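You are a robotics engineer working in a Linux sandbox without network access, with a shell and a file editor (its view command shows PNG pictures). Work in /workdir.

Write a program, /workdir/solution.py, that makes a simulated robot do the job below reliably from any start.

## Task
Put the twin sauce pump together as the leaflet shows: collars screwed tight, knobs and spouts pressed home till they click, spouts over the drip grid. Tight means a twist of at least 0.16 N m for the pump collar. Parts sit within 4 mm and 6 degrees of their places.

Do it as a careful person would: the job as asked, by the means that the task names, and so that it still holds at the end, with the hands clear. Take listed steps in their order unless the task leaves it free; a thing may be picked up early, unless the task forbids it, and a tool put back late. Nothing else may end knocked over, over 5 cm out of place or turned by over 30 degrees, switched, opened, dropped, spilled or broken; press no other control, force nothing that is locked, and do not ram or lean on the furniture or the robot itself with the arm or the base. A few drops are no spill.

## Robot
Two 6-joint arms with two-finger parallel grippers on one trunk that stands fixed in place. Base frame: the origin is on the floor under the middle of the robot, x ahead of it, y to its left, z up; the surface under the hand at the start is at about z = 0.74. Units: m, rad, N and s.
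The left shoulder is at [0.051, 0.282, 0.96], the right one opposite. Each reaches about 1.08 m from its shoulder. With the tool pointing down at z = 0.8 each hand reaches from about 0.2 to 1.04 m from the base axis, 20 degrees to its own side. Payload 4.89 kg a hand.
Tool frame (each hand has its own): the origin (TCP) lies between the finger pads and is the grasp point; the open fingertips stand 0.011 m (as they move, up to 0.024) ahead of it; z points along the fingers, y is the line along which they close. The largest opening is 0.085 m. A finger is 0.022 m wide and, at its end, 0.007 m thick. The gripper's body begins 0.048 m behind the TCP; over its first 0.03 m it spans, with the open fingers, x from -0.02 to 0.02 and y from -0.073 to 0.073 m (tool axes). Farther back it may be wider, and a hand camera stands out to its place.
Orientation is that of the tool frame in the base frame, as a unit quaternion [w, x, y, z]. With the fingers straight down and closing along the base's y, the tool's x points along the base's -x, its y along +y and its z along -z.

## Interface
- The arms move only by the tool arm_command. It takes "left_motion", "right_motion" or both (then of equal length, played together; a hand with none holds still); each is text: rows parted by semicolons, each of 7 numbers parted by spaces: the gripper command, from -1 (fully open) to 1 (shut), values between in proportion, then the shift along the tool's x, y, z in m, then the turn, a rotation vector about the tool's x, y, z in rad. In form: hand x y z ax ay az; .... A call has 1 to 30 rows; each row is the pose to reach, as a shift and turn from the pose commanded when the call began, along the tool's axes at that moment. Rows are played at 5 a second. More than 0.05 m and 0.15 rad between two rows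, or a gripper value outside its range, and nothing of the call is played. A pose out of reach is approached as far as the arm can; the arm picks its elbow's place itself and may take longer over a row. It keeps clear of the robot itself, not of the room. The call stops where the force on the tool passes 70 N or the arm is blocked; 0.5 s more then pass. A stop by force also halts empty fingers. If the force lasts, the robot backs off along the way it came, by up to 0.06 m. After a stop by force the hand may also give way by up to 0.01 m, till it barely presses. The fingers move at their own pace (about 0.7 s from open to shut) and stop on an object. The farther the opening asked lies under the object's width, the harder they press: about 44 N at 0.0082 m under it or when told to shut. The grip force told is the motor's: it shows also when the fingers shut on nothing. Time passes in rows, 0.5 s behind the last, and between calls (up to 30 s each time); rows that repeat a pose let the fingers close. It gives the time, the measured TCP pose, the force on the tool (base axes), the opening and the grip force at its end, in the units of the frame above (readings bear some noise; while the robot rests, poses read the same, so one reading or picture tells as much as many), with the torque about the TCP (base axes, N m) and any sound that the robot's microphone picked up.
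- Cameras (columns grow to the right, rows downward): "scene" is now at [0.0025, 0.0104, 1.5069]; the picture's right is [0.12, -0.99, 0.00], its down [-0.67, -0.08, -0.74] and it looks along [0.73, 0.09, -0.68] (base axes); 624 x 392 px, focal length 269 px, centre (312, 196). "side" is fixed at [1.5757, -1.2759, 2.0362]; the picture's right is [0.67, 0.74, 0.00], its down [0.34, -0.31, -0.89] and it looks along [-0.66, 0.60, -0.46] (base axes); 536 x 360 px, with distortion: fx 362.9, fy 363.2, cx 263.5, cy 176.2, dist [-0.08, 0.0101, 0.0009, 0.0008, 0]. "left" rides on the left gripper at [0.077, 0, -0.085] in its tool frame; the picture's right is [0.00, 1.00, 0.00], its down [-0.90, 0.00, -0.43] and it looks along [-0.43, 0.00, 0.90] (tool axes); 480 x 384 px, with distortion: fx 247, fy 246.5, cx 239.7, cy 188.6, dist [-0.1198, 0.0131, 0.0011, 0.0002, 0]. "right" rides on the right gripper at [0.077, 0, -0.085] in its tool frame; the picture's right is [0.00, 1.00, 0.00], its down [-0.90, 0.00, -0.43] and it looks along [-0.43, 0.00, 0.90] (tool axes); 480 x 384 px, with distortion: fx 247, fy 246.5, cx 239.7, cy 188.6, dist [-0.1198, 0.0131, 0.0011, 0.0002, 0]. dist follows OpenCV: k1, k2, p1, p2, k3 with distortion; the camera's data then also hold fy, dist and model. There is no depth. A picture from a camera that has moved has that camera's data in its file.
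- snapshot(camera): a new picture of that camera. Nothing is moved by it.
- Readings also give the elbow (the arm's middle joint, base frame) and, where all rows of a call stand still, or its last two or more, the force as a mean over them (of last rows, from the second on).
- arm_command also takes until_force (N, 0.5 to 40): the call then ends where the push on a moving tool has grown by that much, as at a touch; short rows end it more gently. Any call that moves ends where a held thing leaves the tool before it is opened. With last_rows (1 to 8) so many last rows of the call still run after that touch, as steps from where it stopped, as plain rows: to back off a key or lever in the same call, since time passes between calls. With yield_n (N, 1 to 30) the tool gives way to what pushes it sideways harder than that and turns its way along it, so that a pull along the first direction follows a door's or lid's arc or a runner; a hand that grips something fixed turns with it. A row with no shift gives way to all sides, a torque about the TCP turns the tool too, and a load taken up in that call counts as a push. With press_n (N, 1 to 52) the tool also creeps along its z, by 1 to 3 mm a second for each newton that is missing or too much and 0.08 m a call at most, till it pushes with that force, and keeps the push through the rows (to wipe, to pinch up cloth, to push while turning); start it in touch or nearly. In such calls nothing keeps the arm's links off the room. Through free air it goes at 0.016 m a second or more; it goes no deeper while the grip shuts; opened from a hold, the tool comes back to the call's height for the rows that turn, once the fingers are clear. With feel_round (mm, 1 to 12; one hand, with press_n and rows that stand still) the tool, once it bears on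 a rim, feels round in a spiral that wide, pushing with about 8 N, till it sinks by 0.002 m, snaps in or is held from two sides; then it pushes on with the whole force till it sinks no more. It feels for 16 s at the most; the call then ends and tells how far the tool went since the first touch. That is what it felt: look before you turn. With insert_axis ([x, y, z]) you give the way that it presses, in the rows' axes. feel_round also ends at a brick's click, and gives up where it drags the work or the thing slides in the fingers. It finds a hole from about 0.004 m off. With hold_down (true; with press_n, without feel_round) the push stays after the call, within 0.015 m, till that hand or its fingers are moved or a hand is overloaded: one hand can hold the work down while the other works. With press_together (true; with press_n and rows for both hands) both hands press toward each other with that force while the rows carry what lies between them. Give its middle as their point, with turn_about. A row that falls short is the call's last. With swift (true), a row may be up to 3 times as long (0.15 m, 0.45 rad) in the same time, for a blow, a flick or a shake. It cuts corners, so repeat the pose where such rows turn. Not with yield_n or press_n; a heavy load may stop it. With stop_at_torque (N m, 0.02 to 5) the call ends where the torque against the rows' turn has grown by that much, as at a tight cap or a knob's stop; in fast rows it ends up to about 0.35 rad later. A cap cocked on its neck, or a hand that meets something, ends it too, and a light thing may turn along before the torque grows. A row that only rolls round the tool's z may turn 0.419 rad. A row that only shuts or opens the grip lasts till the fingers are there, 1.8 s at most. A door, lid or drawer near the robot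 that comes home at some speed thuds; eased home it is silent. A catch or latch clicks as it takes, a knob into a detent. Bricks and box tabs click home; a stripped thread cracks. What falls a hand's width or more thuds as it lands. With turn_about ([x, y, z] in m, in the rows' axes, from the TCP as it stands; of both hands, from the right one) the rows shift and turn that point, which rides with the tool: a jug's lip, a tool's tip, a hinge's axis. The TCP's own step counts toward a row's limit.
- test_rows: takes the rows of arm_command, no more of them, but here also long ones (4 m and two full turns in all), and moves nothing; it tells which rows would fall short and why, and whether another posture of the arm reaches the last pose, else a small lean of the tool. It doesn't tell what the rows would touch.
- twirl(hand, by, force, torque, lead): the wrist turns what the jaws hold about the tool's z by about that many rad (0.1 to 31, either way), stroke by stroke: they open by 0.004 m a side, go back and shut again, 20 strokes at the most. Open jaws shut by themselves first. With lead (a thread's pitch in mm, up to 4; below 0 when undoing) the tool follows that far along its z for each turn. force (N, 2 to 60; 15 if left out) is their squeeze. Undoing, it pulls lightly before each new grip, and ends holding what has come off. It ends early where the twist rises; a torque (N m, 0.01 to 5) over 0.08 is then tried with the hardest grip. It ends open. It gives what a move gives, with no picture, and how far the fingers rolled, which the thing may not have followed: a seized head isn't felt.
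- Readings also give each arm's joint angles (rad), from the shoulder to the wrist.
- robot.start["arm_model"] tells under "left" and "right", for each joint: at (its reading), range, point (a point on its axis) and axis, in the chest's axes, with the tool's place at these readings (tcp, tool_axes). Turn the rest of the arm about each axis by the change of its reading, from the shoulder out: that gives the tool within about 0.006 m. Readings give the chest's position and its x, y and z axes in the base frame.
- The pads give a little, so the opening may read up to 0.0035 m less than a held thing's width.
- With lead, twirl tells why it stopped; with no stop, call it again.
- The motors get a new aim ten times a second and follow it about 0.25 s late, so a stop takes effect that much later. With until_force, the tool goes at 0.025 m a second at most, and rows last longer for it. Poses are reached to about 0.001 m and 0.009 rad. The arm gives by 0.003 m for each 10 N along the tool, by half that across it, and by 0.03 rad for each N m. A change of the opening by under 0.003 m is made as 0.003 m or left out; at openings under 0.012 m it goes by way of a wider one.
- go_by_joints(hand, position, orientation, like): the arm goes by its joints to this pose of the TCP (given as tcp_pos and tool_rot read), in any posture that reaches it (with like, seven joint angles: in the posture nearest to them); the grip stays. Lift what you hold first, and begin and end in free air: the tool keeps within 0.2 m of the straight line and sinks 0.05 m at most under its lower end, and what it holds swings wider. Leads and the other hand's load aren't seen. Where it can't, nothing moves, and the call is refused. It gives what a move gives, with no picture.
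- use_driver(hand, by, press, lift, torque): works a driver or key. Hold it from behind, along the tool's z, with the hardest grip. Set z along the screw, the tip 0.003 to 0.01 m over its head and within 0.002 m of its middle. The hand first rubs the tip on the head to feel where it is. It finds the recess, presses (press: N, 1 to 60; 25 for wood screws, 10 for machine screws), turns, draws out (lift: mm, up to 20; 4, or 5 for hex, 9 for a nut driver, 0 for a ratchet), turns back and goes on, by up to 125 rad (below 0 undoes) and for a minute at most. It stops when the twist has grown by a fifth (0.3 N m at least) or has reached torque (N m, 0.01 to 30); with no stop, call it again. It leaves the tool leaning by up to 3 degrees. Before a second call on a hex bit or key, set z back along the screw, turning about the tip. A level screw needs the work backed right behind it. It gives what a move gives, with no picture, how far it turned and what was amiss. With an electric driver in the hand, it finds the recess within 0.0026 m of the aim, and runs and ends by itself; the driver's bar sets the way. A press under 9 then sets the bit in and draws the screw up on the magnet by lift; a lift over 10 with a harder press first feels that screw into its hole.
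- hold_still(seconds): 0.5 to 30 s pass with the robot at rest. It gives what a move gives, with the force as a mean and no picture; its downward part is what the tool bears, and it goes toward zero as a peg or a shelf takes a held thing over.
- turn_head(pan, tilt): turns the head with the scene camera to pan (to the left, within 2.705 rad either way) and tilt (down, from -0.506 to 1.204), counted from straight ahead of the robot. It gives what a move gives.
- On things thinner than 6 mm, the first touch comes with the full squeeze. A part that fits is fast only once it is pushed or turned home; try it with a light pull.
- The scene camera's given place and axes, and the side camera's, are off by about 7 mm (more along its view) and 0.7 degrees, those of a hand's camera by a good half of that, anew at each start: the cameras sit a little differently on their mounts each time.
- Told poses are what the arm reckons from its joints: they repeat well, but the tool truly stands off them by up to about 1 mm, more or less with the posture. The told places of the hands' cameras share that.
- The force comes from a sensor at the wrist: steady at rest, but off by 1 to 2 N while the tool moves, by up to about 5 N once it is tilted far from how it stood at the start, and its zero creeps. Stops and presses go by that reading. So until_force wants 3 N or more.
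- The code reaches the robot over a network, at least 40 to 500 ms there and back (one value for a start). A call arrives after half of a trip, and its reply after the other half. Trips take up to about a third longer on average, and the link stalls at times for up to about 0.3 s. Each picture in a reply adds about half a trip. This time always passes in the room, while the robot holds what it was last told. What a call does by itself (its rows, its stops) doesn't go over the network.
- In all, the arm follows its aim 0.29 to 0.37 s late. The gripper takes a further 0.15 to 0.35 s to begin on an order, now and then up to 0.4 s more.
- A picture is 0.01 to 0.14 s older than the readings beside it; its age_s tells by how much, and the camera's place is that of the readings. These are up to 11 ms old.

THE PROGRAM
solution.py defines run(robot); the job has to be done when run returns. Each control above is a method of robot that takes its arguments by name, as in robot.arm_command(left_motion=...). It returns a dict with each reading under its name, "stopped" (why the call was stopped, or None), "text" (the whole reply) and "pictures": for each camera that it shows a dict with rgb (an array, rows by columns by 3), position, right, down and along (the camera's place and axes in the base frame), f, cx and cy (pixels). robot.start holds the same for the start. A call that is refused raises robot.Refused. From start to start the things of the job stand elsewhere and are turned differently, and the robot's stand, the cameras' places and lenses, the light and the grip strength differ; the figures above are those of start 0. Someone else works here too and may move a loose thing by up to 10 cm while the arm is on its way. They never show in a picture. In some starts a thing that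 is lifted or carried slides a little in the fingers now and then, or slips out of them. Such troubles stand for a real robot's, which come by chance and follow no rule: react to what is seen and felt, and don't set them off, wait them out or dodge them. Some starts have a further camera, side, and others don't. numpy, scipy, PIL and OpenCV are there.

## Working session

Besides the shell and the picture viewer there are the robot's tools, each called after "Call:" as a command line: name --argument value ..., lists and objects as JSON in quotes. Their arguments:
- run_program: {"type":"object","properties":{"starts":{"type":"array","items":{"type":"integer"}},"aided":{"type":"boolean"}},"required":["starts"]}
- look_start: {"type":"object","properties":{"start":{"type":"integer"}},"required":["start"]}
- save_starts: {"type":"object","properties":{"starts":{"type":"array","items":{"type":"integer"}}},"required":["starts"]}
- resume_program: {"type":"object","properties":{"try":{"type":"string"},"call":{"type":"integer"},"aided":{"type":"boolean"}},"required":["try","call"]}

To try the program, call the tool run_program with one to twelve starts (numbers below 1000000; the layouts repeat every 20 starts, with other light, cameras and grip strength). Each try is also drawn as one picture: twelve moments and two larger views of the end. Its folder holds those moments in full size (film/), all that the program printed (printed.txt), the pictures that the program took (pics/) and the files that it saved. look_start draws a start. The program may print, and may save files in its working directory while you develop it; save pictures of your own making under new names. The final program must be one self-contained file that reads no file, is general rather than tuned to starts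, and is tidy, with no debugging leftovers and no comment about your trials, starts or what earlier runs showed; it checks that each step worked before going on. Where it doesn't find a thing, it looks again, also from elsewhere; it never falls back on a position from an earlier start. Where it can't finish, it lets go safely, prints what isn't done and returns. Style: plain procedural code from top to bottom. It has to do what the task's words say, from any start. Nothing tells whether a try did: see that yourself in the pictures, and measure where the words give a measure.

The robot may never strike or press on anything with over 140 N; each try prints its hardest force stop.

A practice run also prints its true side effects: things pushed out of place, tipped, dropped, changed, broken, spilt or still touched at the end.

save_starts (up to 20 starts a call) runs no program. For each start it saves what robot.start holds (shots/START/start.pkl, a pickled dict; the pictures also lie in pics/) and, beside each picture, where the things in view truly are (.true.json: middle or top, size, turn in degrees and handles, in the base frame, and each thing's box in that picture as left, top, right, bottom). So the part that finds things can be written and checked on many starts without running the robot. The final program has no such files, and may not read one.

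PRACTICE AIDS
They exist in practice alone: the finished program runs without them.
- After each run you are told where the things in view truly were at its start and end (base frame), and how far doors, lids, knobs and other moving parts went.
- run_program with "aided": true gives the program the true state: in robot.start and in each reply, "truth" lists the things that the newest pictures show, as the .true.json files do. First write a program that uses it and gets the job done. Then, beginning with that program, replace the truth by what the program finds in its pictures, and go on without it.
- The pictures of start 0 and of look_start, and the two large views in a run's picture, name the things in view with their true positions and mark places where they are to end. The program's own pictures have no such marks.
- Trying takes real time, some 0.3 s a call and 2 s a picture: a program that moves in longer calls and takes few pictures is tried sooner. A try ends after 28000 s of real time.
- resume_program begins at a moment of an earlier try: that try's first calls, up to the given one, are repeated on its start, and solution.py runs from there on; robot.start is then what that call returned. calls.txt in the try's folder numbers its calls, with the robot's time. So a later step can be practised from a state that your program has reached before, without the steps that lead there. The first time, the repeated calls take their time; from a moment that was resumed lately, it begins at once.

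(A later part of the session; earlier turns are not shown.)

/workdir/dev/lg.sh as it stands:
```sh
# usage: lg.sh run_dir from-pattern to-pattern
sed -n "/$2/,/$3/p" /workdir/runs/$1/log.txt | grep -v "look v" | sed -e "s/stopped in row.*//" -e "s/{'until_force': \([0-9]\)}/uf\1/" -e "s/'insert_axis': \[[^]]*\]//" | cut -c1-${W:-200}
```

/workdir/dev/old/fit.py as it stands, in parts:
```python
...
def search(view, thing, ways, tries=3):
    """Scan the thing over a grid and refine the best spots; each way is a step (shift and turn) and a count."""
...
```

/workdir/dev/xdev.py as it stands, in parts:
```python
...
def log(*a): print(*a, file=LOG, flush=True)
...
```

Call:
run_program --starts '[6,8,9,11,14,15,18,19]' --aided true

```text
start 6: the program ran to its end; ended at 1151 s after 585 calls; force stops 0; side effects: none; picture: runs/019_start6/film.png
truly, at the start (base frame, m): sauce pump station middle [0.905, 0.068, 0.815], turned -88.0 degrees; pump cylinder middle [0.91, 0.44, 0.788], turned -90.0 degrees; valve ball middle [0.75, 0.355, 0.753], turned -90.0 degrees; pump spring middle [0.83, 0.44, 0.766], turned -90.0 degrees; pump plunger middle [0.91, 0.355, 0.791], turned -90.0 degrees; portion ring middle [0.75, 0.44, 0.751], turned -90.0 degrees; ketchup sign middle [0.75, 0.27, 0.765], turned -90.0 degrees; pump cylinder middle [0.915, -0.183, 0.788], turned -91.0 degrees; valve ball middle [0.753, -0.265, 0.753], turned -91.0 degrees; pump spring middle [0.835, -0.181, 0.766], turned -91.0 degrees; pump plunger middle [0.913, -0.268, 0.791], turned -91.0 degrees; portion ring middle [0.755, -0.18, 0.751], turned -91.0 degrees; mustard sign middle [0.751, -0.35, 0.765], turned -91.0 degrees; drip pan middle [0.685, 0.355,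 0.754], turned -90.0 degrees; drip grid middle [0.688, -0.263, 0.76], turned -91.0 degrees; pump collar middle [0.83, 0.355, 0.752], turned -90.0 degrees
truly, at the end (base frame, m): sauce pump station middle [0.899, 0.069, 0.815], turned -92.0 degrees; pump cylinder middle [0.951, 0.133, 0.848], turned -94.0 degrees; pump plunger middle [0.951, 0.133, 0.901], turned -97.0 degrees; portion ring middle [0.951, 0.132, 0.903], turned -93.0 degrees; ketchup sign middle [0.997, 0.131, 0.896], turned -91.0 degrees; pump cylinder middle [0.947, 0.003, 0.848], turned -90.0 degrees; pump spring middle [0.948, 0.004, 0.83], turned -83.0 degrees; pump plunger middle [0.947, 0.003, 0.9], turned -93.0 degrees; portion ring middle [0.947, 0.002, 0.903], turned -94.0 degrees; mustard sign middle [0.993, 0.001, 0.896], turned -91.0 degrees; drip pan middle [0.832, 0.069, 0.764], turned -92.0 degrees; drip grid middle [0.831, 0.07, 0.774], turned -92.0 degrees; pump collar middle [0.951, 0.132, 0.888], turned 111.0 degrees; red pump knob middle [0.951, 0.133, 0.95], turned -97.0 degrees; pump spout middle [0.863, 0.135, 0.916], turned -92.0 degrees; pump collar middle [0.948, 0.002, 0.888], turned -85.0 degrees

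start 8: the program ran to its end; ended at 163 s after 88 calls; force stops 0; side effects: none; picture: runs/019_start8/film.png
truly, at the start (base frame, m): sauce pump station middle [0.916, 0.057, 0.815], turned -83.0 degrees; pump cylinder middle [0.909, 0.44, 0.788], turned -90.0 degrees; valve ball middle [0.748, 0.356, 0.753], turned -90.0 degrees; pump spring middle [0.829, 0.441, 0.766], turned -90.0 degrees; pump plunger middle [0.908, 0.355, 0.791], turned -90.0 degrees; portion ring middle [0.749, 0.441, 0.751], turned -90.0 degrees; ketchup sign middle [0.748, 0.271, 0.765], turned -90.0 degrees; pump cylinder middle [0.91, -0.17, 0.788], turned -90.0 degrees; valve ball middle [0.75, -0.255, 0.753], turned -90.0 degrees; pump spring middle [0.83, -0.17, 0.766], turned -90.0 degrees; pump plunger middle [0.91, -0.255, 0.791], turned -90.0 degrees; portion ring middle [0.75, -0.17, 0.751], turned -90.0 degrees; mustard sign middle [0.75, -0.34, 0.765], turned -90.0 degrees; drip pan middle [0.683, 0.357, 0.754], turned -90.0 degrees; drip grid middle [0.685, -0.255, 0.76], turned -90.0 degrees; pump collar middle [0.828, 0.356, 0.752], turned -90.0 degrees
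truly, at the end (base frame, m): sauce pump station middle [0.723, -0.165, 0.815], turned -66.0 degrees; pump cylinder middle [0.909, 0.44, 0.788], turned -90.0 degrees; valve ball middle [0.748, 0.356, 0.753], turned -90.0 degrees; pump spring middle [0.829, 0.441, 0.766], turned -90.0 degrees; pump plunger middle [0.908, 0.355, 0.791], turned -90.0 degrees; portion ring middle [0.749, 0.441, 0.751], turned -90.0 degrees; ketchup sign middle [0.748, 0.271, 0.765], turned -90.0 degrees; pump cylinder middle [0.931, -0.269, 0.788], turned -66.0 degrees; valve ball middle [0.819, -0.412, 0.753], turned -69.0 degrees; pump spring middle [0.857, -0.302, 0.766], turned -66.0 degrees; pump plunger middle [0.965, -0.346, 0.791], turned -66.0 degrees; portion ring middle [0.784, -0.334, 0.751], turned -66.0 degrees; mustard sign middle [0.853, -0.489, 0.765], turned -66.0 degrees; drip pan middle [0.639, 0.061, 0.75], turned -100.0 degrees; drip grid middle [0.759, -0.438, 0.76], turned -66.0 degrees; pump collar middle [0.828, 0.356, 0.752], turned -90.0 degrees
search left pan
Stopped: the left pan is not to be found. Not done: left pan, right grid, left cylinder, right cylinder, left ball, right ball, left spring, right spring, left plunger, right plunger, left collar, right collar, left ring, right ring, left knob, right knob, left sign, right sign, left spout, right spout

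start 9: the program ran to its end; ended at 1083 s after 553 calls; force stops 0; side effects: pump sign is still touched; picture: runs/019_start9/film.png
truly, at the start (base frame, m): sauce pump station middle [0.905, 0.051, 0.815], turned -89.0 degrees; pump cylinder middle [0.91, 0.44, 0.788], turned -90.0 degrees; valve ball middle [0.75, 0.355, 0.753], turned -90.0 degrees; pump spring middle [0.83, 0.44, 0.766], turned -90.0 degrees; pump plunger middle [0.91, 0.355, 0.791], turned -90.0 degrees; portion ring middle [0.75, 0.44, 0.751], turned -90.0 degrees; ketchup sign middle [0.75, 0.27, 0.765], turned -90.0 degrees; pump cylinder middle [0.91, -0.17, 0.788], turned -90.0 degrees; valve ball middle [0.75, -0.255, 0.753], turned -90.0 degrees; pump spring middle [0.83, -0.17, 0.766], turned -90.0 degrees; pump plunger middle [0.91, -0.255, 0.791], turned -90.0 degrees; portion ring middle [0.75, -0.17, 0.751], turned -90.0 degrees; mustard sign middle [0.75, -0.34, 0.765], turned -90.0 degrees; drip pan middle [0.685, 0.355, 0.754], turned -90.0 degrees; drip grid middle [0.685, -0.255, 0.76], turned -90.0 degrees; pump collar middle [0.83, 0.355, 0.752], turned -90.0 degrees
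truly, at the end (base frame, m): sauce pump station middle [0.739, 0.05, 0.815], turned -90.0 degrees; pump cylinder middle [0.789, 0.115, 0.848], turned -92.0 degrees; pump plunger middle [0.789, 0.115, 0.9], turned -120.0 degrees; portion ring middle [0.789, 0.114, 0.903], turned -91.0 degrees; ketchup sign middle [0.835, 0.114, 0.896], turned -90.0 degrees; pump cylinder middle [0.788, -0.015, 0.848], turned -90.0 degrees; pump plunger middle [0.789, -0.015, 0.9], turned -90.0 degrees; portion ring middle [0.788, -0.015, 0.903], turned -90.0 degrees; mustard sign middle [0.834, -0.015, 0.928], turned -90.0 degrees; drip pan middle [0.671, 0.049, 0.764], turned -90.0 degrees; drip grid middle [0.671, 0.051, 0.774], turned -90.0 degrees; pump collar middle [0.789, 0.114, 0.888], turned -141.0 degrees; red pump knob middle [0.789, 0.115, 0.95], turned -120.0 degrees; pump spout middle [0.89, 0.27, 0.785], turned -90.0 degrees; pump collar middle [0.788, -0.016, 0.888], turned -116.0 degrees; yellow pump knob middle [0.789, -0.015, 0.95], turned -90.0 degrees
Stopped: the right sign does not go in. Not done: right sign, left spout, right spout

start 11: the program ran to its end; ended at 1134 s after 589 calls; force stops 0; side effects: none; picture: runs/019_start11/film.png
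truly, at the start (base frame, m): sauce pump station middle [0.892, 0.059, 0.815], turned -88.0 degrees; pump cylinder middle [0.91, 0.44, 0.788], turned -90.0 degrees; valve ball middle [0.75, 0.355, 0.753], turned -90.0 degrees; pump spring middle [0.83, 0.44, 0.766], turned -90.0 degrees; pump plunger middle [0.91, 0.355, 0.791], turned -90.0 degrees; portion ring middle [0.75, 0.44, 0.751], turned -90.0 degrees; ketchup sign middle [0.75, 0.27, 0.765], turned -90.0 degrees; pump cylinder middle [0.915, -0.17, 0.788], turned -90.0 degrees; valve ball middle [0.755, -0.255, 0.753], turned -90.0 degrees; pump spring middle [0.835, -0.17, 0.766], turned -90.0 degrees; pump plunger middle [0.915, -0.255, 0.791], turned -90.0 degrees; portion ring middle [0.755, -0.17, 0.751], turned -90.0 degrees; mustard sign middle [0.755, -0.34, 0.765], turned -90.0 degrees; drip pan middle [0.685, 0.355, 0.754], turned -90.0 degrees; drip grid middle [0.69, -0.255, 0.76], turned -90.0 degrees; pump collar middle [0.83, 0.355, 0.752], turned -90.0 degrees
truly, at the end (base frame, m): sauce pump station middle [0.886, 0.065, 0.815], turned -89.0 degrees; pump cylinder middle [0.935, 0.131, 0.848], turned -89.0 degrees; pump spring middle [0.935, 0.131, 0.83], turned -89.0 degrees; pump plunger middle [0.935, 0.131, 0.9], turned -92.0 degrees; portion ring middle [0.934, 0.13, 0.903], turned -89.0 degrees; ketchup sign middle [0.98, 0.131, 0.896], turned -88.0 degrees; pump cylinder middle [0.937, 0.001, 0.848], turned -89.0 degrees; pump plunger middle [0.937, 0.001, 0.9], turned -89.0 degrees; portion ring middle [0.936, 0.001, 0.903], turned -89.0 degrees; mustard sign middle [0.983, 0.001, 0.896], turned -89.0 degrees; drip pan middle [0.818, 0.064, 0.764], turned -89.0 degrees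; drip grid middle [0.819, 0.063, 0.774], turned -89.0 degrees; pump collar middle [0.934, 0.13, 0.888], turned -81.0 degrees; red pump knob middle [0.935, 0.131, 0.95], turned -92.0 degrees; pump spout middle [0.846, 0.128, 0.916], turned -88.0 degrees; pump collar middle [0.937, 0.0, 0.888], turned -81.0 degrees

start 14: the program ran to its end; ended at 169 s after 84 calls; force stops 0; side effects: none; picture: runs/019_start14/film.png
truly, at the start (base frame, m): sauce pump station middle [0.878, 0.048, 0.815], turned -82.0 degrees; pump cylinder middle [0.91, 0.44, 0.788], turned -90.0 degrees; valve ball middle [0.75, 0.355, 0.753], turned -90.0 degrees; pump spring middle [0.83, 0.44, 0.766], turned -90.0 degrees; pump plunger middle [0.91, 0.355, 0.791], turned -90.0 degrees; portion ring middle [0.75, 0.44, 0.751], turned -90.0 degrees; ketchup sign middle [0.75, 0.27, 0.765], turned -90.0 degrees; pump cylinder middle [0.91, -0.17, 0.788], turned -90.0 degrees; valve ball middle [0.75, -0.255, 0.753], turned -90.0 degrees; pump spring middle [0.83, -0.17, 0.766], turned -90.0 degrees; pump plunger middle [0.91, -0.255, 0.791], turned -90.0 degrees; portion ring middle [0.75, -0.17, 0.751], turned -90.0 degrees; mustard sign middle [0.75, -0.34, 0.765], turned -90.0 degrees; drip pan middle [0.685, 0.355, 0.754], turned -90.0 degrees; drip grid middle [0.685, -0.255, 0.76], turned -90.0 degrees; pump collar middle [0.83, 0.355, 0.752], turned -90.0 degrees
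truly, at the end (base frame, m): sauce pump station middle [0.733, -0.16, 0.815], turned -63.0 degrees; pump cylinder middle [0.91, 0.44, 0.788], turned -90.0 degrees; valve ball middle [0.75, 0.355, 0.753], turned -90.0 degrees; pump spring middle [0.83, 0.44, 0.766], turned -90.0 degrees; pump plunger middle [0.91, 0.355, 0.791], turned -90.0 degrees; portion ring middle [0.75, 0.44, 0.751], turned -90.0 degrees; ketchup sign middle [0.75, 0.27, 0.765], turned -90.0 degrees; pump cylinder middle [0.89, -0.282, 0.788], turned -62.0 degrees; valve ball middle [0.787, -0.431, 0.753], turned -64.0 degrees; pump spring middle [0.819, -0.318, 0.766], turned -62.0 degrees; pump plunger middle [0.929, -0.357, 0.791], turned -62.0 degrees; portion ring middle [0.748, -0.355, 0.751], turned -63.0 degrees; mustard sign middle [0.825, -0.506, 0.765], turned -63.0 degrees; drip pan middle [0.644, 0.063, 0.75], turned -98.0 degrees; drip grid middle [0.729, -0.46, 0.76], turned -63.0 degrees; pump collar middle [0.83, 0.355, 0.752], turned -90.0 degrees
search left pan
Stopped: the left pan is not to be found. Not done: left pan, right grid, left cylinder, right cylinder, left ball, right ball, left spring, right spring, left plunger, right plunger, left collar, right collar, left ring, right ring, left knob, right knob, left sign, right sign, left spout, right spout

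start 15: the program ran to its end; ended at 1212 s after 592 calls; force stops 0; side effects: none; picture: runs/019_start15/film.png
truly, at the start (base frame, m): sauce pump station middle [0.867, 0.061, 0.815], turned -86.0 degrees; pump cylinder middle [0.91, 0.441, 0.788], turned -90.0 degrees; valve ball middle [0.75, 0.356, 0.753], turned -90.0 degrees; pump spring middle [0.83, 0.441, 0.766], turned -90.0 degrees; pump plunger middle [0.91, 0.356, 0.791], turned -90.0 degrees; portion ring middle [0.75, 0.441, 0.751], turned -90.0 degrees; ketchup sign middle [0.75, 0.271, 0.765], turned -90.0 degrees; pump cylinder middle [0.91, -0.17, 0.788], turned -90.0 degrees; valve ball middle [0.75, -0.255, 0.753], turned -90.0 degrees; pump spring middle [0.83, -0.17, 0.766], turned -90.0 degrees; pump plunger middle [0.91, -0.255, 0.791], turned -90.0 degrees; portion ring middle [0.75, -0.17, 0.751], turned -90.0 degrees; mustard sign middle [0.75, -0.34, 0.765], turned -90.0 degrees; drip pan middle [0.685, 0.356, 0.754], turned -90.0 degrees; drip grid middle [0.685, -0.255, 0.76], turned -90.0 degrees; pump collar middle [0.83, 0.356, 0.752], turned -90.0 degrees
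truly, at the end (base frame, m): sauce pump station middle [0.863, 0.064, 0.815], turned -89.0 degrees; pump cylinder middle [0.912, 0.129, 0.848], turned -90.0 degrees; pump spring middle [0.912, 0.129, 0.83], turned -90.0 degrees; pump plunger middle [0.913, 0.129, 0.9], turned -90.0 degrees; portion ring middle [0.912, 0.129, 0.903], turned -89.0 degrees; ketchup sign middle [0.96, 0.129, 0.896], turned -89.0 degrees; pump cylinder middle [0.914, 0.0, 0.848], turned -89.0 degrees; pump plunger middle [0.914, -0.001, 0.9], turned -98.0 degrees; portion ring middle [0.914, 0.0, 0.903], turned -89.0 degrees; mustard sign middle [0.96, 0.0, 0.896], turned -89.0 degrees; drip pan middle [0.796, 0.063, 0.764], turned -89.0 degrees; drip grid middle [0.796, 0.063, 0.774], turned -89.0 degrees; pump collar middle [0.912, 0.129, 0.888], turned 112.0 degrees; red pump knob middle [0.913, 0.129, 0.95], turned -90.0 degrees; pump spout middle [0.824, 0.128, 0.916], turned -89.0 degrees; pump collar middle [0.914, -0.001, 0.888], turned -80.0 degrees

start 18: the program ran to its end; ended at 1090 s after 595 calls; force stops 0; side effects: none; picture: runs/019_start18/film.png
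truly, at the start (base frame, m): sauce pump station middle [0.914, 0.065, 0.815], turned -84.0 degrees; pump cylinder middle [0.91, 0.44, 0.788], turned -90.0 degrees; valve ball middle [0.75, 0.355, 0.753], turned -90.0 degrees; pump spring middle [0.83, 0.44, 0.766], turned -90.0 degrees; pump plunger middle [0.91, 0.355, 0.791], turned -90.0 degrees; portion ring middle [0.75, 0.44, 0.751], turned -90.0 degrees; ketchup sign middle [0.75, 0.27, 0.765], turned -90.0 degrees; pump cylinder middle [0.91, -0.17, 0.788], turned -90.0 degrees; valve ball middle [0.75, -0.255, 0.753], turned -90.0 degrees; pump spring middle [0.83, -0.17, 0.766], turned -90.0 degrees; pump plunger middle [0.91, -0.255, 0.791], turned -90.0 degrees; portion ring middle [0.75, -0.17, 0.751], turned -90.0 degrees; mustard sign middle [0.75, -0.34, 0.765], turned -90.0 degrees; drip pan middle [0.685, 0.355, 0.754], turned -90.0 degrees; drip grid middle [0.685, -0.255, 0.76], turned -90.0 degrees; pump collar middle [0.83, 0.355, 0.752], turned -90.0 degrees
truly, at the end (base frame, m): sauce pump station middle [0.738, 0.053, 0.815], turned -88.0 degrees; pump plunger middle [0.786, 0.12, 0.9], turned -107.0 degrees; portion ring middle [0.786, 0.12, 0.903], turned -89.0 degrees; ketchup sign middle [0.832, 0.121, 0.896], turned -88.0 degrees; pump plunger middle [0.79, -0.01, 0.9], turned -88.0 degrees; portion ring middle [0.79, -0.01, 0.903], turned -88.0 degrees; mustard sign middle [0.836, -0.009, 0.896], turned -88.0 degrees; drip pan middle [0.671, 0.051, 0.764], turned -88.0 degrees; drip grid middle [0.67, 0.052, 0.774], turned -88.0 degrees; pump collar middle [0.786, 0.119, 0.888], turned -169.0 degrees; red pump knob middle [0.786, 0.12, 0.95], turned -95.0 degrees; pump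 spout middle [0.698, 0.117, 0.916], turned -88.0 degrees; pump collar middle [0.79, -0.011, 0.888], turned -81.0 degrees; yellow pump knob middle [0.79, -0.01, 0.95], turned -88.0 degrees; pump spout middle [0.922, -0.323, 0.755], turned 131.0 degrees; pump parts tray middle [0.795, -0.255, 0.759], turned -90.0 degrees
search right grid
search right spout
search right spout
Stopped: the right spout is out of reach. Not done: right spout

start 19: the program ran to its end; ended at 325 s after 150 calls; force stops 0; side effects: pump grid is still touched; picture: runs/019_start19/film.png
truly, at the start (base frame, m): sauce pump station middle [0.974, 0.064, 0.815], turned -93.0 degrees; pump cylinder middle [0.91, 0.44, 0.788], turned -90.0 degrees; valve ball middle [0.75, 0.355, 0.753], turned -90.0 degrees; pump spring middle [0.83, 0.44, 0.766], turned -90.0 degrees; pump plunger middle [0.91, 0.355, 0.791], turned -90.0 degrees; portion ring middle [0.75, 0.44, 0.751], turned -90.0 degrees; ketchup sign middle [0.75, 0.27, 0.765], turned -90.0 degrees; pump cylinder middle [0.91, -0.17, 0.788], turned -90.0 degrees; valve ball middle [0.75, -0.255, 0.753], turned -90.0 degrees; pump spring middle [0.83, -0.17, 0.766], turned -90.0 degrees; pump plunger middle [0.91, -0.255, 0.791], turned -90.0 degrees; portion ring middle [0.75, -0.17, 0.751], turned -90.0 degrees; mustard sign middle [0.75, -0.34, 0.765], turned -90.0 degrees; drip pan middle [0.685, 0.355, 0.754], turned -90.0 degrees; drip grid middle [0.685, -0.255, 0.76], turned -90.0 degrees; pump collar middle [0.83, 0.355, 0.752], turned -90.0 degrees
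truly, at the end (base frame, m): sauce pump station middle [0.74, 0.048, 0.815], turned -92.0 degrees; pump cylinder middle [0.91, 0.44, 0.788], turned -90.0 degrees; valve ball middle [0.75, 0.355, 0.753], turned -90.0 degrees; pump spring middle [0.83, 0.44, 0.766], turned -90.0 degrees; pump plunger middle [0.91, 0.355, 0.791], turned -90.0 degrees; portion ring middle [0.75, 0.44, 0.751], turned -90.0 degrees; ketchup sign middle [0.75, 0.27, 0.765], turned -90.0 degrees; pump cylinder middle [0.91, -0.17, 0.788], turned -90.0 degrees; valve ball middle [0.75, -0.255, 0.753], turned -90.0 degrees; pump spring middle [0.83, -0.17, 0.766], turned -90.0 degrees; pump plunger middle [0.91, -0.255, 0.791], turned -90.0 degrees; portion ring middle [0.75, -0.17, 0.751], turned -90.0 degrees; mustard sign middle [0.75, -0.34, 0.765], turned -90.0 degrees; drip pan middle [0.672, 0.05, 0.764], turned -93.0 degrees; drip grid middle [0.672, 0.05, 0.81], turned -93.0 degrees; pump collar middle [0.83, 0.355, 0.752], turned -90.0 degrees
search left pan
Stopped: the right grid does not go in. Not done: right grid, left cylinder, right cylinder, left ball, right ball, left spring, right spring, left plunger, right plunger, left collar, right collar, left ring, right ring, left knob, right knob, left sign, right sign, left spout, right spout
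```

```bash
cd /workdir/dev; W=220 sh lg.sh 019_start8 "mount right" "END" | cut -c1-220 | tail -50
```

```text
mount right True [ 2.7 -3.3 -6.2  4.9 -0.   7.7]
    locate tray 0.03 [ 797.2 -253.1  744. ] [0.  0.  0.2] s 0.40 m 0.44 n 448 | true [0.916, 0.057, 0.815] yaw -83.0 tilt 0 z [0.74, 0.891]
    locate grid 0.15 [ 685.  -254.2  744.3] [ 0.  0. -0.] s 0.71 m 0.71 n 404 | true [0.685, -0.255, 0.76] yaw -90.0 tilt 0 z [0.744, 0.776]
    locate cylinder 0.15 [ 910.1 -169.4  744.2] [0.  0.  0.2] s 0.65 m 0.65 n 593 | true [0.91, -0.17, 0.788] yaw -90.0 tilt 0 z [0.744, 0.832]
    locate collar 0.15 [ 830.  -254.3  743.8] [0.  0.  0.2] s 0.56 m 0.57 n 450 | true [0.828, 0.356, 0.752] yaw -90.0 tilt 0 z [0.744, 0.76]
    locate knob 0.15 [ 807.1 -339.3  744. ] [0.  0.  0.2] s 0.56 m 0.56 n 651 
    locate ring 0.15 [ 750.1 -169.5  744. ] [0.  0.  0.2] s 0.56 m 0.56 n 299 | true [0.75, -0.17, 0.751] yaw -90.0 tilt 0 z [0.744, 0.758]
    locate sign 0.15 [ 750.2 -338.5  743.6] [ 0.   0.  -0.1] s 0.69 m 0.69 n 303 | true [0.75, -0.34, 0.765] yaw -90.0 tilt 0 z [0.744, 0.786]
    locate plunger 0.15 [ 910.2 -254.3  744. ] [0.  0.  0.2] s 0.54 m 0.54 n 587 | true [0.91, -0.255, 0.791] yaw -90.0 tilt 0 z [0.744, 0.839]
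    locate spout 0.15 [ 919.2 -338.5  743.8] [0.  0.  0.6] s 0.35 m 0.35 n 425 
    locate spring 0.15 [ 831.7 -168.7  744. ] [0.  0.  0.2] s 0.25 m 0.36 n 330 | true [0.83, -0.17, 0.766] yaw -90.0 tilt 0 z [0.744, 0.789]
    locate ball 0.15 [ 750.7 -256.   744. ] [0.  0.  0.2] s 0.39 m 0.43 n 200 | true [0.75, -0.255, 0.753] yaw -90.0 tilt 0 z [0.744, 0.763]
goal [735.5  52.2 740. ]
    locate station 0.15 [917.1  56.5 739.2] [0.  0.  6.6] s 0.52 m 0.52 n 693 | true [0.916, 0.057, 0.815] yaw -83.0 tilt 0 z [0.74, 0.891]
    locate station 0.008 [916.6  56.5 739.5] [0.  0.  6.6] s 0.57 m 0.57 n 703 | true [0.916, 0.057, 0.815] yaw -83.0 tilt 0 z [0.74, 0.891]
    locate station 0.15 [917.3  57.3 739.8] [0.  0.  6.6] s 0.53 m 0.53 n 680 | true [0.916, 0.057, 0.815] yaw -83.0 tilt 0 z [0.74, 0.891]
    locate station 0.008 [917.2  57.8 739.9] [0.  0.  6.6] s 0.58 m 0.58 n 646 | true [0.916, 0.057, 0.815] yaw -83.0 tilt 0 z [0.74, 0.891]
     41 left uf6 [895.  122.9 903.3] F [1.4, 0.0, -0.1] o 0.0424 g 0.0  
     41 right uf6 [912.5 -12.3 902.3] F [0.5, -1.2, -0.2] o 0.0424 g 0.1  
    locate station 0.15 [738.6  53.7 739.3] [0.  0.  2.3] s 0.51 m 0.51 n 703 | true [0.738, 0.053, 0.815] yaw -88.0 tilt 0 z [0.74, 0.891]
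    locate station 0.008 [738.1  53.4 739.6] [0.  0.  2.2] s 0.57 m 0.57 n 680 | true [0.738, 0.053, 0.815] yaw -88.0 tilt 0 z [0.74, 0.891]
    locate station 0.15 [739.   54.2 739.4] [0.  0.  2.1] s 0.53 m 0.53 n 687 | true [0.738, 0.053, 0.815] yaw -88.0 tilt 0 z [0.74, 0.891]
    locate station 0.008 [738.7  54.2 740. ] [0.  0.  2.2] s 0.61 m 0.61 n 652 | true [0.738, 0.053, 0.815] yaw -88.0 tilt 0 z [0.74, 0.891]
STEP left pan call 61 t 126.5
    locate pan 0.008 [682.5 355.9 743.7] [ 0.   0.  -0.4] s 0.54 m 0.54 n 187 | true [0.683, 0.357, 0.754] yaw -90.0 tilt 0 z [0.744, 0.764]
     66 left uf5 [678.4 454.  813.1] F [0.2, -0.5, -0.1] o 0.0212 g 0.1  
    locate pan 0.008 [682.7 355.5 743.8] [ 0.   0.  -0.3] s 0.56 m 0.56 n 117 | true [0.683, 0.357, 0.754] yaw -90.0 tilt 0 z [0.744, 0.764]
     69 left uf5 [678.6 454.  778.6] F [0.1, -0.4, 0.0] o 0.0212 g 0.1  
  take (array([  2.5, -98.5,  35.2]), array(0.0028), array(45.9), array([ -0. , -11.5,  -0.3]))
  grip [ 1.9 -0.  -5.4] [ 0.   0.5 -0.1] s 0.42 n 50 reck [663.7  61.4 783.2] | true [0.659, 0.062, 0.801] yaw -92.0 tilt 3 z [0.786, 0.817]
     76 left uf5 [655.6 135.1 820. ] F [-5.3, 0.5, -0.3] o 0.0072 g 50.2 
      foot [-82.4 -13.9  45.8]
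  SEARCH left pan
    locate pan 0.15 [607.7 382.3 743.8] [ 0.   0.  -0.6] s 0.07 m 0.16 n 559 | true [0.639, 0.061, 0.75] yaw -100.0 tilt 0 z [0.74, 0.76]
END 88 163.0
```

View /workdir/runs/019_start8/film.png

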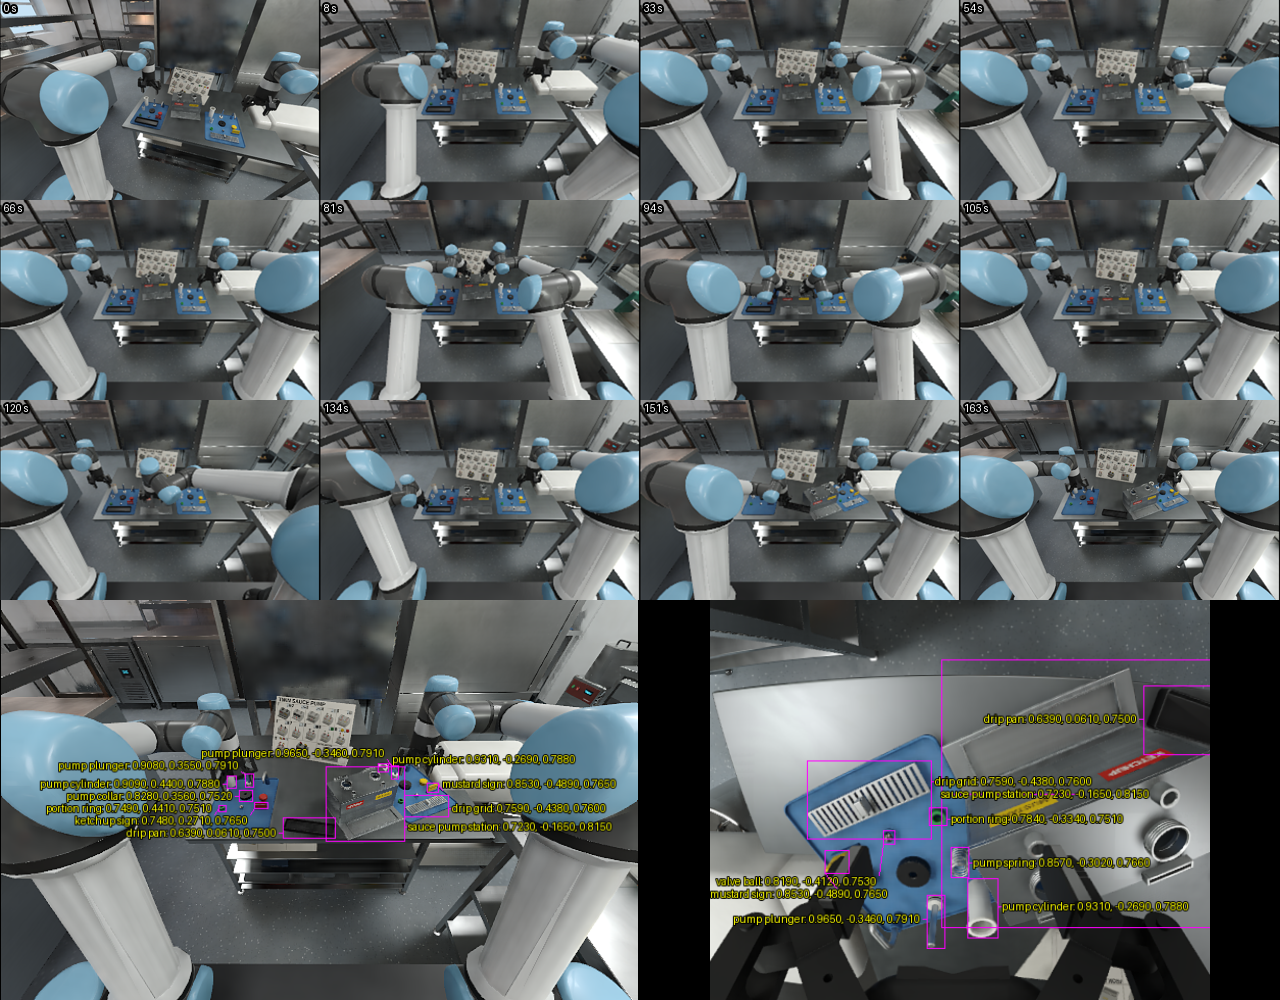

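```bash
cd /workdir/dev; W=200 sh lg.sh 019_start19 "STEP left pan" "END" | cut -c1-200 | head -60; echo ======; W=200 sh lg.sh 019_start9 "STEP right sign" "END" | cut -c1-200 | head -50
```

```text
STEP left pan call 61 t 140.7
    locate pan 0.008 [684.4 353.5 744. ] [ 0.   0.  -0.1] s 0.49 m 0.49 n 187 | true [0.685, 0.355, 0.754] yaw -90.0 tilt 0 z [0.744, 0.764]
     66 left uf5 [680.1 452.1 812.2] F [-1.2, -1.2, 0.4] o 0.0216 g 0.0  
    locate pan 0.008 [694.5 359.2 744.1] [ 0.   0.  -0.3] s 0.35 m 0.38 n 124 | true [0.695, 0.383, 0.754] yaw -90.0 tilt 0 z [0.744, 0.764]
  take None
  SEARCH left pan
    locate pan 0.15 [694.3 383.8 744. ] [ 0.   0.  -0.4] s 0.39 m 0.39 n 535 | true [0.695, 0.383, 0.754] yaw -90.0 tilt 0 z [0.744, 0.764]
    locate pan 0.008 [694.6 382.  743.9] [ 0.   0.  -0.5] s 0.52 m 0.52 n 187 | true [0.695, 0.383, 0.754] yaw -90.0 tilt 0 z [0.744, 0.764]
     83 left uf5 [690.5 480.7 812.2] F [-1.8, -1.3, 0.3] o 0.0209 g 0.0  
    locate pan 0.008 [694.8 384.3 743.9] [ 0.   0.  -0.3] s 0.54 m 0.54 n 135 | true [0.695, 0.383, 0.754] yaw -90.0 tilt 0 z [0.744, 0.764]
     86 left uf5 [690.7 482.6 778.4] F [-1.2, -0.9, 0.7] o 0.0209 g 0.0  
  take (array([  2. , -98.5,  34.9]), array(0.0029), array(42.8), array([ -0. , -11.5,  -0.3]))
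  grip [ 1.6  0.  -1.9] [-0.   2.6  0.3] s 0.43 n 46 reck [669.1  50.9 786.9] | true [0.67, 0.051, 0.796] yaw -92.0 tilt 1 z [0.785, 0.807]
     93 left uf5 [668.2 149.9 804.3] F [-0.7, -0.8, 0.0] o 0.0029 g 42.7  
     99 left uf5 [668.3 149.1 795.5] F [-1.5, -1.0, 0.1] o 0.0029 g 42.4 
      foot [-71.1  -0.3  21.2]
     103 left uf5 [621.1  52.7 779.2] F [-1.1, -0.8, 0.2] o 0.0851 g 0.2  
     104 left uf4 [631.6  52.5 778.7] F [-2.5, -1.4, 0.0] o 0.0851 g 0.0  
  seat [ 0.8 -0.7  1. ] [-0.1  1.7  0.1] s 0.47 n 186 | true [0.673, 0.05, 0.764] yaw -92.0 tilt 0 z [0.754, 0.774]
STEP right grid call 109 t 225.5
    locate grid 0.008 [ 685.  -255.4  744.5] [0.  0.  0.2] s 0.60 m 0.60 n 120 | true [0.685, -0.255, 0.76] yaw -90.0 tilt 0 z [0.744, 0.776]
     114 right uf5 [ 679.7 -255.8  826.3] F [-0.7, -0.2, 0.8] o 0.0299 g 0.1  
    locate grid 0.008 [ 685.  -255.8  744.7] [0.  0.  0.1] s 0.56 m 0.56 n 120 | true [0.685, -0.255, 0.76] yaw -90.0 tilt 0 z [0.744, 0.776]
     117 right uf5 [ 680.3 -255.9  785.8] F [-0.1, 0.2, 0.9] o 0.0299 g 0.0  
  take (array([ 3.5,  0. , 41.3]), array(0.0121), array(48.4), array([  0. , -11.5,   0.1]))
  grip [2.  0.6 5.2] [-0.3  0.9  0.1] s 0.71 n 67 reck [672.9  50.7 799.4] | true [0.672, 0.051, 0.808] yaw -92.0 tilt 1 z [0.79, 0.826]
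     125 right uf5 [667.9  50.5 823.5] F [-0.4, 0.1, -0.9] o 0.0121 g 47.7  
     130 right uf5 [667.6  50.8 806.5] F [0.0, 0.5, 0.1] o 0.0121 g 47.3 
      foot [-67.4   0.2  25. ]
     131 right {'press_n': 8, , 'feel_round': 4} [665.6  54.2 805.3] F [5.4, -8.9, 7.5] o 0.0121 g 47.5  ['the right tool went since the first touch: [-0.0021, 0.0031, -0.001]']
      foot [-69.3   3.2  23.9]
     132 right uf5 [665.7  54.3 805.2] F [0.4, -1.0, 1.5] o 0.0121 g 48.0 
      foot [-69.3   3.3  23.8]
  grip [2.  0.5 4.2] [-0.2  0.3 -0.1] s 0.73 n 66 reck [671.2  53.5 798.8] | true [0.671, 0.054, 0.809] yaw -93.0 tilt 0 z [0.793, 0.825]
     136 right uf5 [667.3  50.9 823.4] F [-0.9, 0.3, -0.8] o 0.0121 g 47.6  
     137 right uf5 [667.7  51.  805.2] F [-0.6, 0.9, 0.6] o 0.0121 g 47.8 
      foot [-67.1  -0.   23.8]
     138 right {'press_n': 8, , 'feel_round': 4} [667.4  50.1 804.1] F [-7.5, -2.2, 9.3] o 0.0121 g 48.2  ['the right tool went since the first touch: [-0.0002, -0.0009, -0.0009]']
      foot [-67.3  -0.9  22.7]
     139 right uf5 [667.9  50.1 804.1] F [-1.9, -0.4, 0.9] o 0.0121 g 48.3 
      foot [-66.8  -0.9  22.7]
  grip [1.3 0.6 3.5] [-0.3  0.7 -0.2] s 0.70 n 65 reck [673.9  49.9 798.4] | true [0.674, 0.05, 0.809] yaw -94.0 tilt 0 z [0.793, 0.825]
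     143 right uf5 [667.8  50.4 823.1] F [-0.7, 0.3, 0.3] o 0.0121 g 48.2  
     147 right uf5 [667.   51.1 820.2] F [-0.3, 0.7, 2.4] o 0.0121 g 48.1 
      foot [-67.7  -0.1  38.8]
     148 right {'press_n': 8, , 'feel_round': 4} [666.9  49.5 804.2] F [-0.5, 0.0, 2.0] o 0.0121 g 47.3 
      foot [-68.   -2.   22.8]
     149 right uf5 [667.   49.5 804.2] F [-0.4, 0.6, 1.2] o 0.0121 g 47.4 
      foot [-67.9  -1.9  22.8]
END 150 324.4
======
STEP right sign call 510 t 1010.8
    locate sign 0.008 [ 750.5 -339.9  743.7] [0.  0.  0.1] s 0.67 m 0.67 n 62 | true [0.75, -0.34, 0.765] yaw -90.0 tilt 0 z [0.744, 0.786]
     515 right uf5 [ 750.7 -339.8  835.8] F [-0.5, 0.4, 0.6] o 0.068 g 0.0  
    locate sign 0.008 [ 750.1 -339.9  743.7] [0.  0.  0.1] s 0.62 m 0.62 n 62 | true [0.75, -0.34, 0.765] yaw -90.0 tilt 0 z [0.744, 0.786]
     518 right uf5 [ 749.5 -340.6  791.2] F [-0.7, 0.3, 1.0] o 0.068 g 0.0  
  take (array([-0.4,  0. , 47.7]), array(0.0499), array(43.4), array([ 0. , -0. ,  0.1]))
  grip [0.9 0.1 6. ] [ 0.   3.2 -0. ] s 0.54 n 55 reck [835.9 -14.8 911.6] | true [0.836, -0.015, 0.928] yaw -90.0 tilt 0 z [0.907, 0.949]
    locate station 0.004 [738.7  50.  740. ] [ 0.   0.  -0.1] s 0.37 m 0.37 n 283 | true [0.738, 0.05, 0.815] yaw -90.0 tilt 0 z [0.74, 0.891]
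     525 right uf5 [834.1 -15.4 943.4] F [-0.6, 0.2, 0.6] o 0.0499 g 42.7  
     531 right uf5 [833.6 -15.1 926.7] F [-0.4, 0.5, 0.7] o 0.0499 g 43.2 
      foot [ 95.7 -64.9 139. ]
     532 right {'press_n': 8, 'feel_round': 4} [831.4 -16.1 927. ] F [0.0, 0.7, 0.8] o 0.0499 g 42.8 
      foot [ 94.7 -65.9 139.3]
     533 right uf5 [831.4 -16.2 927. ] F [-0.4, 0.5, 1.2] o 0.0499 g 42.5 
      foot [ 94.7 -66.  139.3]
  grip [-0.6  0.2  6.3] [-0.   1.5  0. ] s 0.51 n 55 reck [833.4 -16.4 911.8] | true [0.833, -0.017, 0.928] yaw -90.0 tilt 3 z [0.907, 0.95]
    locate station 0.004 [738.7  50.1 740.2] [ 0.   0.  -0.2] s 0.34 m 0.34 n 274 | true [0.738, 0.05, 0.815] yaw -90.0 tilt 0 z [0.74, 0.891]
     537 right uf5 [834.3 -15.3 943.4] F [-0.4, 0.7, 0.2] o 0.0499 g 43.0  
     543 right uf5 [832.6 -15.6 938.7] F [-1.0, 0.5, 1.2] o 0.0499 g 43.1 
      foot [ 96.1 -65.3 150.8]
     544 right {'press_n': 8, 'feel_round': 4} [830.8 -16.2 926.8] F [-0.4, 0.5, 1.0] o 0.0499 g 43.0 
      foot [ 95.  -65.8 139. ]
     545 right uf5 [830.7 -16.3 926.8] F [-0.2, 0.6, 0.6] o 0.0499 g 43.1 
      foot [ 94.9 -66.  139. ]
  grip [-0.6  0.   6.3] [0.  1.2 0. ] s 0.50 n 56 reck [833.5 -16.1 912.1] | true [0.833, -0.016, 0.929] yaw -90.0 tilt 4 z [0.908, 0.95]
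    locate station 0.004 [738.8  50.2 740.1] [ 0.   0.  -0.2] s 0.34 m 0.34 n 269 | true [0.738, 0.05, 0.815] yaw -90.0 tilt 0 z [0.74, 0.891]
     549 right uf5 [834.1 -15.1 942.8] F [-0.7, 0.4, 0.7] o 0.0499 g 42.9  
     550 right uf5 [833.9 -15.  938.6] F [-0.5, 0.4, 1.9] o 0.0499 g 42.8 
      foot [ 96.  -64.7 150.8]
     551 right {'press_n': 8, 'feel_round': 4} [832.8 -15.2 926.9] F [-0.6, 0.6, 0.9] o 0.0499 g 42.7 
      foot [ 95.  -65.  139.1]
     552 right uf5 [832.9 -15.3 926.9] F [-0.4, 0.2, 0.9] o 0.0499 g 42.9 
      foot [ 95.1 -65.1 139.1]
END 553 1082.9
```

```bash
cd /workdir/dev; W=200 sh lg.sh 019_start18 "STEP right spout" "END" | cut -c1-200 | head -40; echo; W=200 sh lg.sh 019_start18 "STEP right grid" "STEP left cyl" | cut -c1-200 | head -40
```

```text
STEP right spout call 561 t 1038.4
    locate spout 0.008 [ 919.2 -339.8  743.8] [0.  0.  0.1] s 0.44 m 0.44 n 90 | true [0.698, 0.117, 0.916] yaw -88.0 tilt 0 z [0.875, 0.957]
     567 right uf5 [ 913.4 -340.   825. ] F [-1.1, -0.4, 0.6] o 0.0303 g 0.1  
     569 right {} [ 913.1 -339.7  878.9] F [-0.8, -0.8, 0.1] o 0.0 g 29.8 
  take (array([-5.3,  0.1, 81.2]), array(0.), array(29.8), array([0. , 0. , 0.1]))
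  SEARCH right spout
    locate spout 0.15 [1082.5 -281.3  743.9] [  0.    0.  -20.1] s 0.17 m 0.17 n 245 | true [0.698, 0.117, 0.916] yaw -88.0 tilt 0 z [0.875, 0.957]
    locate spout 0.008 [1077.4 -272.1  743.9] [  0.    0.  -13.2] s 0.21 m 0.24 n 92 | true [0.698, 0.117, 0.916] yaw -88.0 tilt 0 z [0.875, 0.957]
  take None
  SEARCH right spout
    locate spout 0.15 [1115.8 -234.2  743.8] [ 0.   0.  -7.6] s 0.27 m 0.27 n 237 | true [0.698, 0.117, 0.916] yaw -88.0 tilt 0 z [0.875, 0.957]
END 595 1089.6

STEP right grid call 92 t 176.6
    locate grid 0.008 [ 684.8 -255.3  744.8] [0.  0.  0.1] s 0.61 m 0.61 n 120 | true [0.685, -0.255, 0.76] yaw -90.0 tilt 0 z [0.744, 0.776]
     97 right uf5 [ 680.  -254.8  826.9] F [0.3, -0.1, 1.4] o 0.0299 g 0.0  
    locate grid 0.008 [ 692.1 -255.8  744.8] [ 0.   0.  -0.3] s 0.29 m 0.41 n 114 | true [0.693, -0.226, 0.76] yaw -90.0 tilt 0 z [0.744, 0.776]
  take None
  SEARCH right grid
    locate grid 0.15 [ 692.3 -225.7  745. ] [ 0.   0.  -0.3] s 0.66 m 0.66 n 352 | true [0.693, -0.226, 0.76] yaw -90.0 tilt 0 z [0.744, 0.776]
    locate grid 0.008 [ 692.3 -225.9  745.1] [ 0.   0.  -0.2] s 0.65 m 0.65 n 120 | true [0.693, -0.226, 0.76] yaw -90.0 tilt 0 z [0.744, 0.776]
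     114 right uf5 [ 687.6 -225.9  827.7] F [-0.2, -0.2, 0.5] o 0.0303 g 0.0  
    locate grid 0.008 [ 692.5 -226.   745.2] [ 0.   0.  -0.3] s 0.58 m 0.58 n 120 | true [0.693, -0.226, 0.76] yaw -90.0 tilt 0 z [0.744, 0.776]
     117 right uf5 [ 687.8 -225.8  785.9] F [0.4, 0.1, 0.9] o 0.0303 g 0.1  
  take (array([ 3.2, -0.1, 40.8]), array(0.0119), array(39.6), array([ -0. , -11.5,  -0.3]))
  grip [ 0.4 -0.1 -0.7] [ 0.   0.1 -0. ] s 0.73 n 62 reck [669.8  51.6 800.6] | true [0.67, 0.051, 0.815] yaw -88.0 tilt 0 z [0.799, 0.832]
     125 right uf5 [665.6  51.2 823.3] F [0.1, 0.0, -0.1] o 0.0119 g 40.2  
     129 right uf5 [666.3  51.1 800. ] F [-0.5, 0.2, 1.7] o 0.0119 g 39.8 
      foot [-66.8   0.2  18.8]
  seat [-1.7  0.9  2.6] [-0.3 -1.3 -0.1] s 0.62 n 120 | true [0.67, 0.051, 0.774] yaw -88.0 tilt 0 z [0.758, 0.79]
STEP left cylinder call 135 t 238.4
```

```bash
cd /workdir/dev; grep -h "569 right" ../runs/019_start18/log.txt; cat > g1.py <<'E'
import re,glob,sys,numpy as np
# true foot z minus reckoned foot z, and seen, per grip check
for d in sorted(sum([glob.glob('/workdir/runs/'+a+'*') for a in sys.argv[1:]],[])):
    out=[]
    for l in open(d+'/log.txt'):
        if l.startswith('STEP'): cur=l.split()[1][0].upper()+l.split()[2][:4]; first=True
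        if l.startswith('  grip') and first:
            first=False
            a=re.findall(r'\[([^\]]*)\]',l); f=lambda s:np.array(s.replace(',',' ').split(),float)
            seen,rot,reck=f(a[0]),f(a[1]),f(a[2])
            t=''
            if len(a)>3 and np.linalg.norm(f(a[3])[:2]*1000-reck[:2])<40: t='/%.0f'%(reck[2]-f(a[4])[0]*1000)+'t'+re.search(r'tilt (\d+)',l).group(1)
            out.append(f'{cur}:{seen[2]:.0f}{t}')
    print(d.split('/')[-1],' '.join(out))
E
python3 g1.py 018 019
```

```text
     569 right {} [ 913.1 -339.7  878.9] F [-0.8, -0.8, 0.1] o 0.0 g 29.8 stopped in row 7 (right hand): the held thing left the tool; the commanded pose is now the measured one 
018_start0 Lpan:5/2t1 Rgrid:-1/1t0 Lcyli:0/0t0 Rcyli:0/0t0 Lball:6/-0t1 Rball:-2/0t0 Lspri:2/-0t1 Rspri:2/-1t1 Lplun:0/-0t0 Rplun:1/-0t0 Lcoll:1/0t0 Rcoll:1 Lring:2/-0t0 Rring:0/-0t0 Lknob:1/-0t0 Rknob:1 Lsign:0/0t0 Rsign:2/0t0 Lspou:5/2t1 Rspou:-1
018_start1 Lpan:3/2t1 Rgrid:-0/2t0 Lcyli:-0/1t0 Rcyli:0/1t0 Lball:3/-0t0 Rball:0/1t1 Lspri:2/0t2 Rspri:7/-0t0 Lplun:0/1t0 Rplun:0/1t0 Lcoll:-1/-1t0 Rcoll:0 Lring:-0/0t0 Rring:-0/-0t0 Lknob:1/0t0 Rknob:1 Lsign:-0/0t0 Rsign:2/-0t0 Lspou:-2/2t1 Rspou:-2
018_start4 Lpan:6/3t1 Rgrid:-1/2t0 Lcyli:-0/1t0 Rcyli:0/1t1 Lball:6/-0t1 Rball:-1/0t0 Lspri:-0/-0t1 Rspri:2/0t1 Lplun:-0/1t0 Rplun:-1/-0t0 Lcoll:-0/-0t1 Rcoll:-0 Lring:-0/0t0 Rring:2/0t0 Lknob:0/0t0 Rknob:0 Lsign:1/-0t0 Rsign:1/1t0 Lspou:-1/1t1 Rspou:-2
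018_start5 Lpan:-6/3t1 Rgrid:-1/1t0 Lcyli:-0/0t0 Rcyli:-0/0t1 Lball:4/-0t1 Rball:5/-0t1 Lspri:1/-1t1 Rspri:1/0t1 Lplun:0/1t0 Rplun:0/-0t0 Lcoll:1/-0t0 Rcoll:0 Lring:2/0t0 Rring:-0/-0t0 Lknob:0/-1t1 Rknob:0 Lsign:1/-1t1 Rsign:-1/-0t0 Lspou:2/0t1 Rspou:-2
019_start11 Lpan:-9/2t1 Rgrid:-0/2t0 Lcyli:-0/1t0 Rcyli:0/0t0 Lball:-0/-0t1 Rball:2/-0t1 Lspri:2/0t2 Rspri:2/-0t0 Lplun:-0/0t0 Rplun:0/1t1 Lcoll:-0/-0t0 Rcoll:-0 Lring:0/-0t0 Rring:-0/-0t0 Lknob:-0/0t0 Rknob:0 Lsign:0/0t0 Rsign:1/0t0 Lspou:-2/1t1 Rspou:4
019_start14 
019_start15 Lpan:-5/2t1 Rgrid:-0/1t0 Lcyli:1/0t0 Rcyli:0/0t0 Lball:6/-0t2 Rball:6/0t0 Lspri:2/-0t0 Rspri:1/1t0 Lplun:-0/-0t0 Rplun:-0/-0t0 Lcoll:0/-0t1 Rcoll:1 Lring:0/0t0 Rring:1/-0t0 Lknob:1/0t0 Rknob:-0 Lsign:1/0t0 Rsign:1/-0t0 Lspou:4/5t5 Rspou:-4
019_start18 Lpan:-11/2t1 Rgrid:-1/2t0 Lcyli:-0/0t0 Rcyli:-0/1t0 Lball:2/-0t1 Rball:-0/-1t0 Lspri:6/-1t0 Rspri:3/-1t1 Lplun:-1/1t1 Rplun:1/1t0 Lcoll:-0/0t1 Rcoll:-0 Lring:0/1t0 Rring:1/-0t0 Lknob:-1/-1t0 Rknob:0 Lsign:0/0t0 Rsign:0/-0t1 Lspou:-2/2t1
019_start19 Lpan:-2/2t1 Rgrid:5/9t1
019_start6 Lpan:-10/3t1 Rgrid:-1/1t0 Lcyli:-0/0t0 Rcyli:-0/0t0 Lball:4/0t0 Rball:6/0t1 Lspri:1/0t1 Rspri:1/-0t0 Lplun:-0/-0t0 Rplun:-1/-0t0 Lcoll:-0/0t0 Rcoll:0 Lring:0/0t0 Rring:0/0t0 Lknob:1/1t0 Rknob:0 Lsign:1/-0t0 Rsign:2/-0t0 Lspou:-1/0t1 Rspou:-2
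019_start8 Lpan:-5/-3t3
019_start9 Lpan:0/2t1 Rgrid:-1/1t0 Lcyli:-0/1t0 Rcyli:0/-0t0 Lball:6/-0t1 Rball:-1/0t0 Lspri:8/-0t0 Rspri:2/0t0 Lplun:0/1t1 Rplun:1/1t1 Lcoll:-0/0t0 Rcoll:0 Lring:0/-1t0 Rring:0/-0t0 Lknob:0/1t0 Rknob:1 Lsign:0/-0t1 Rsign:6/5t0
```

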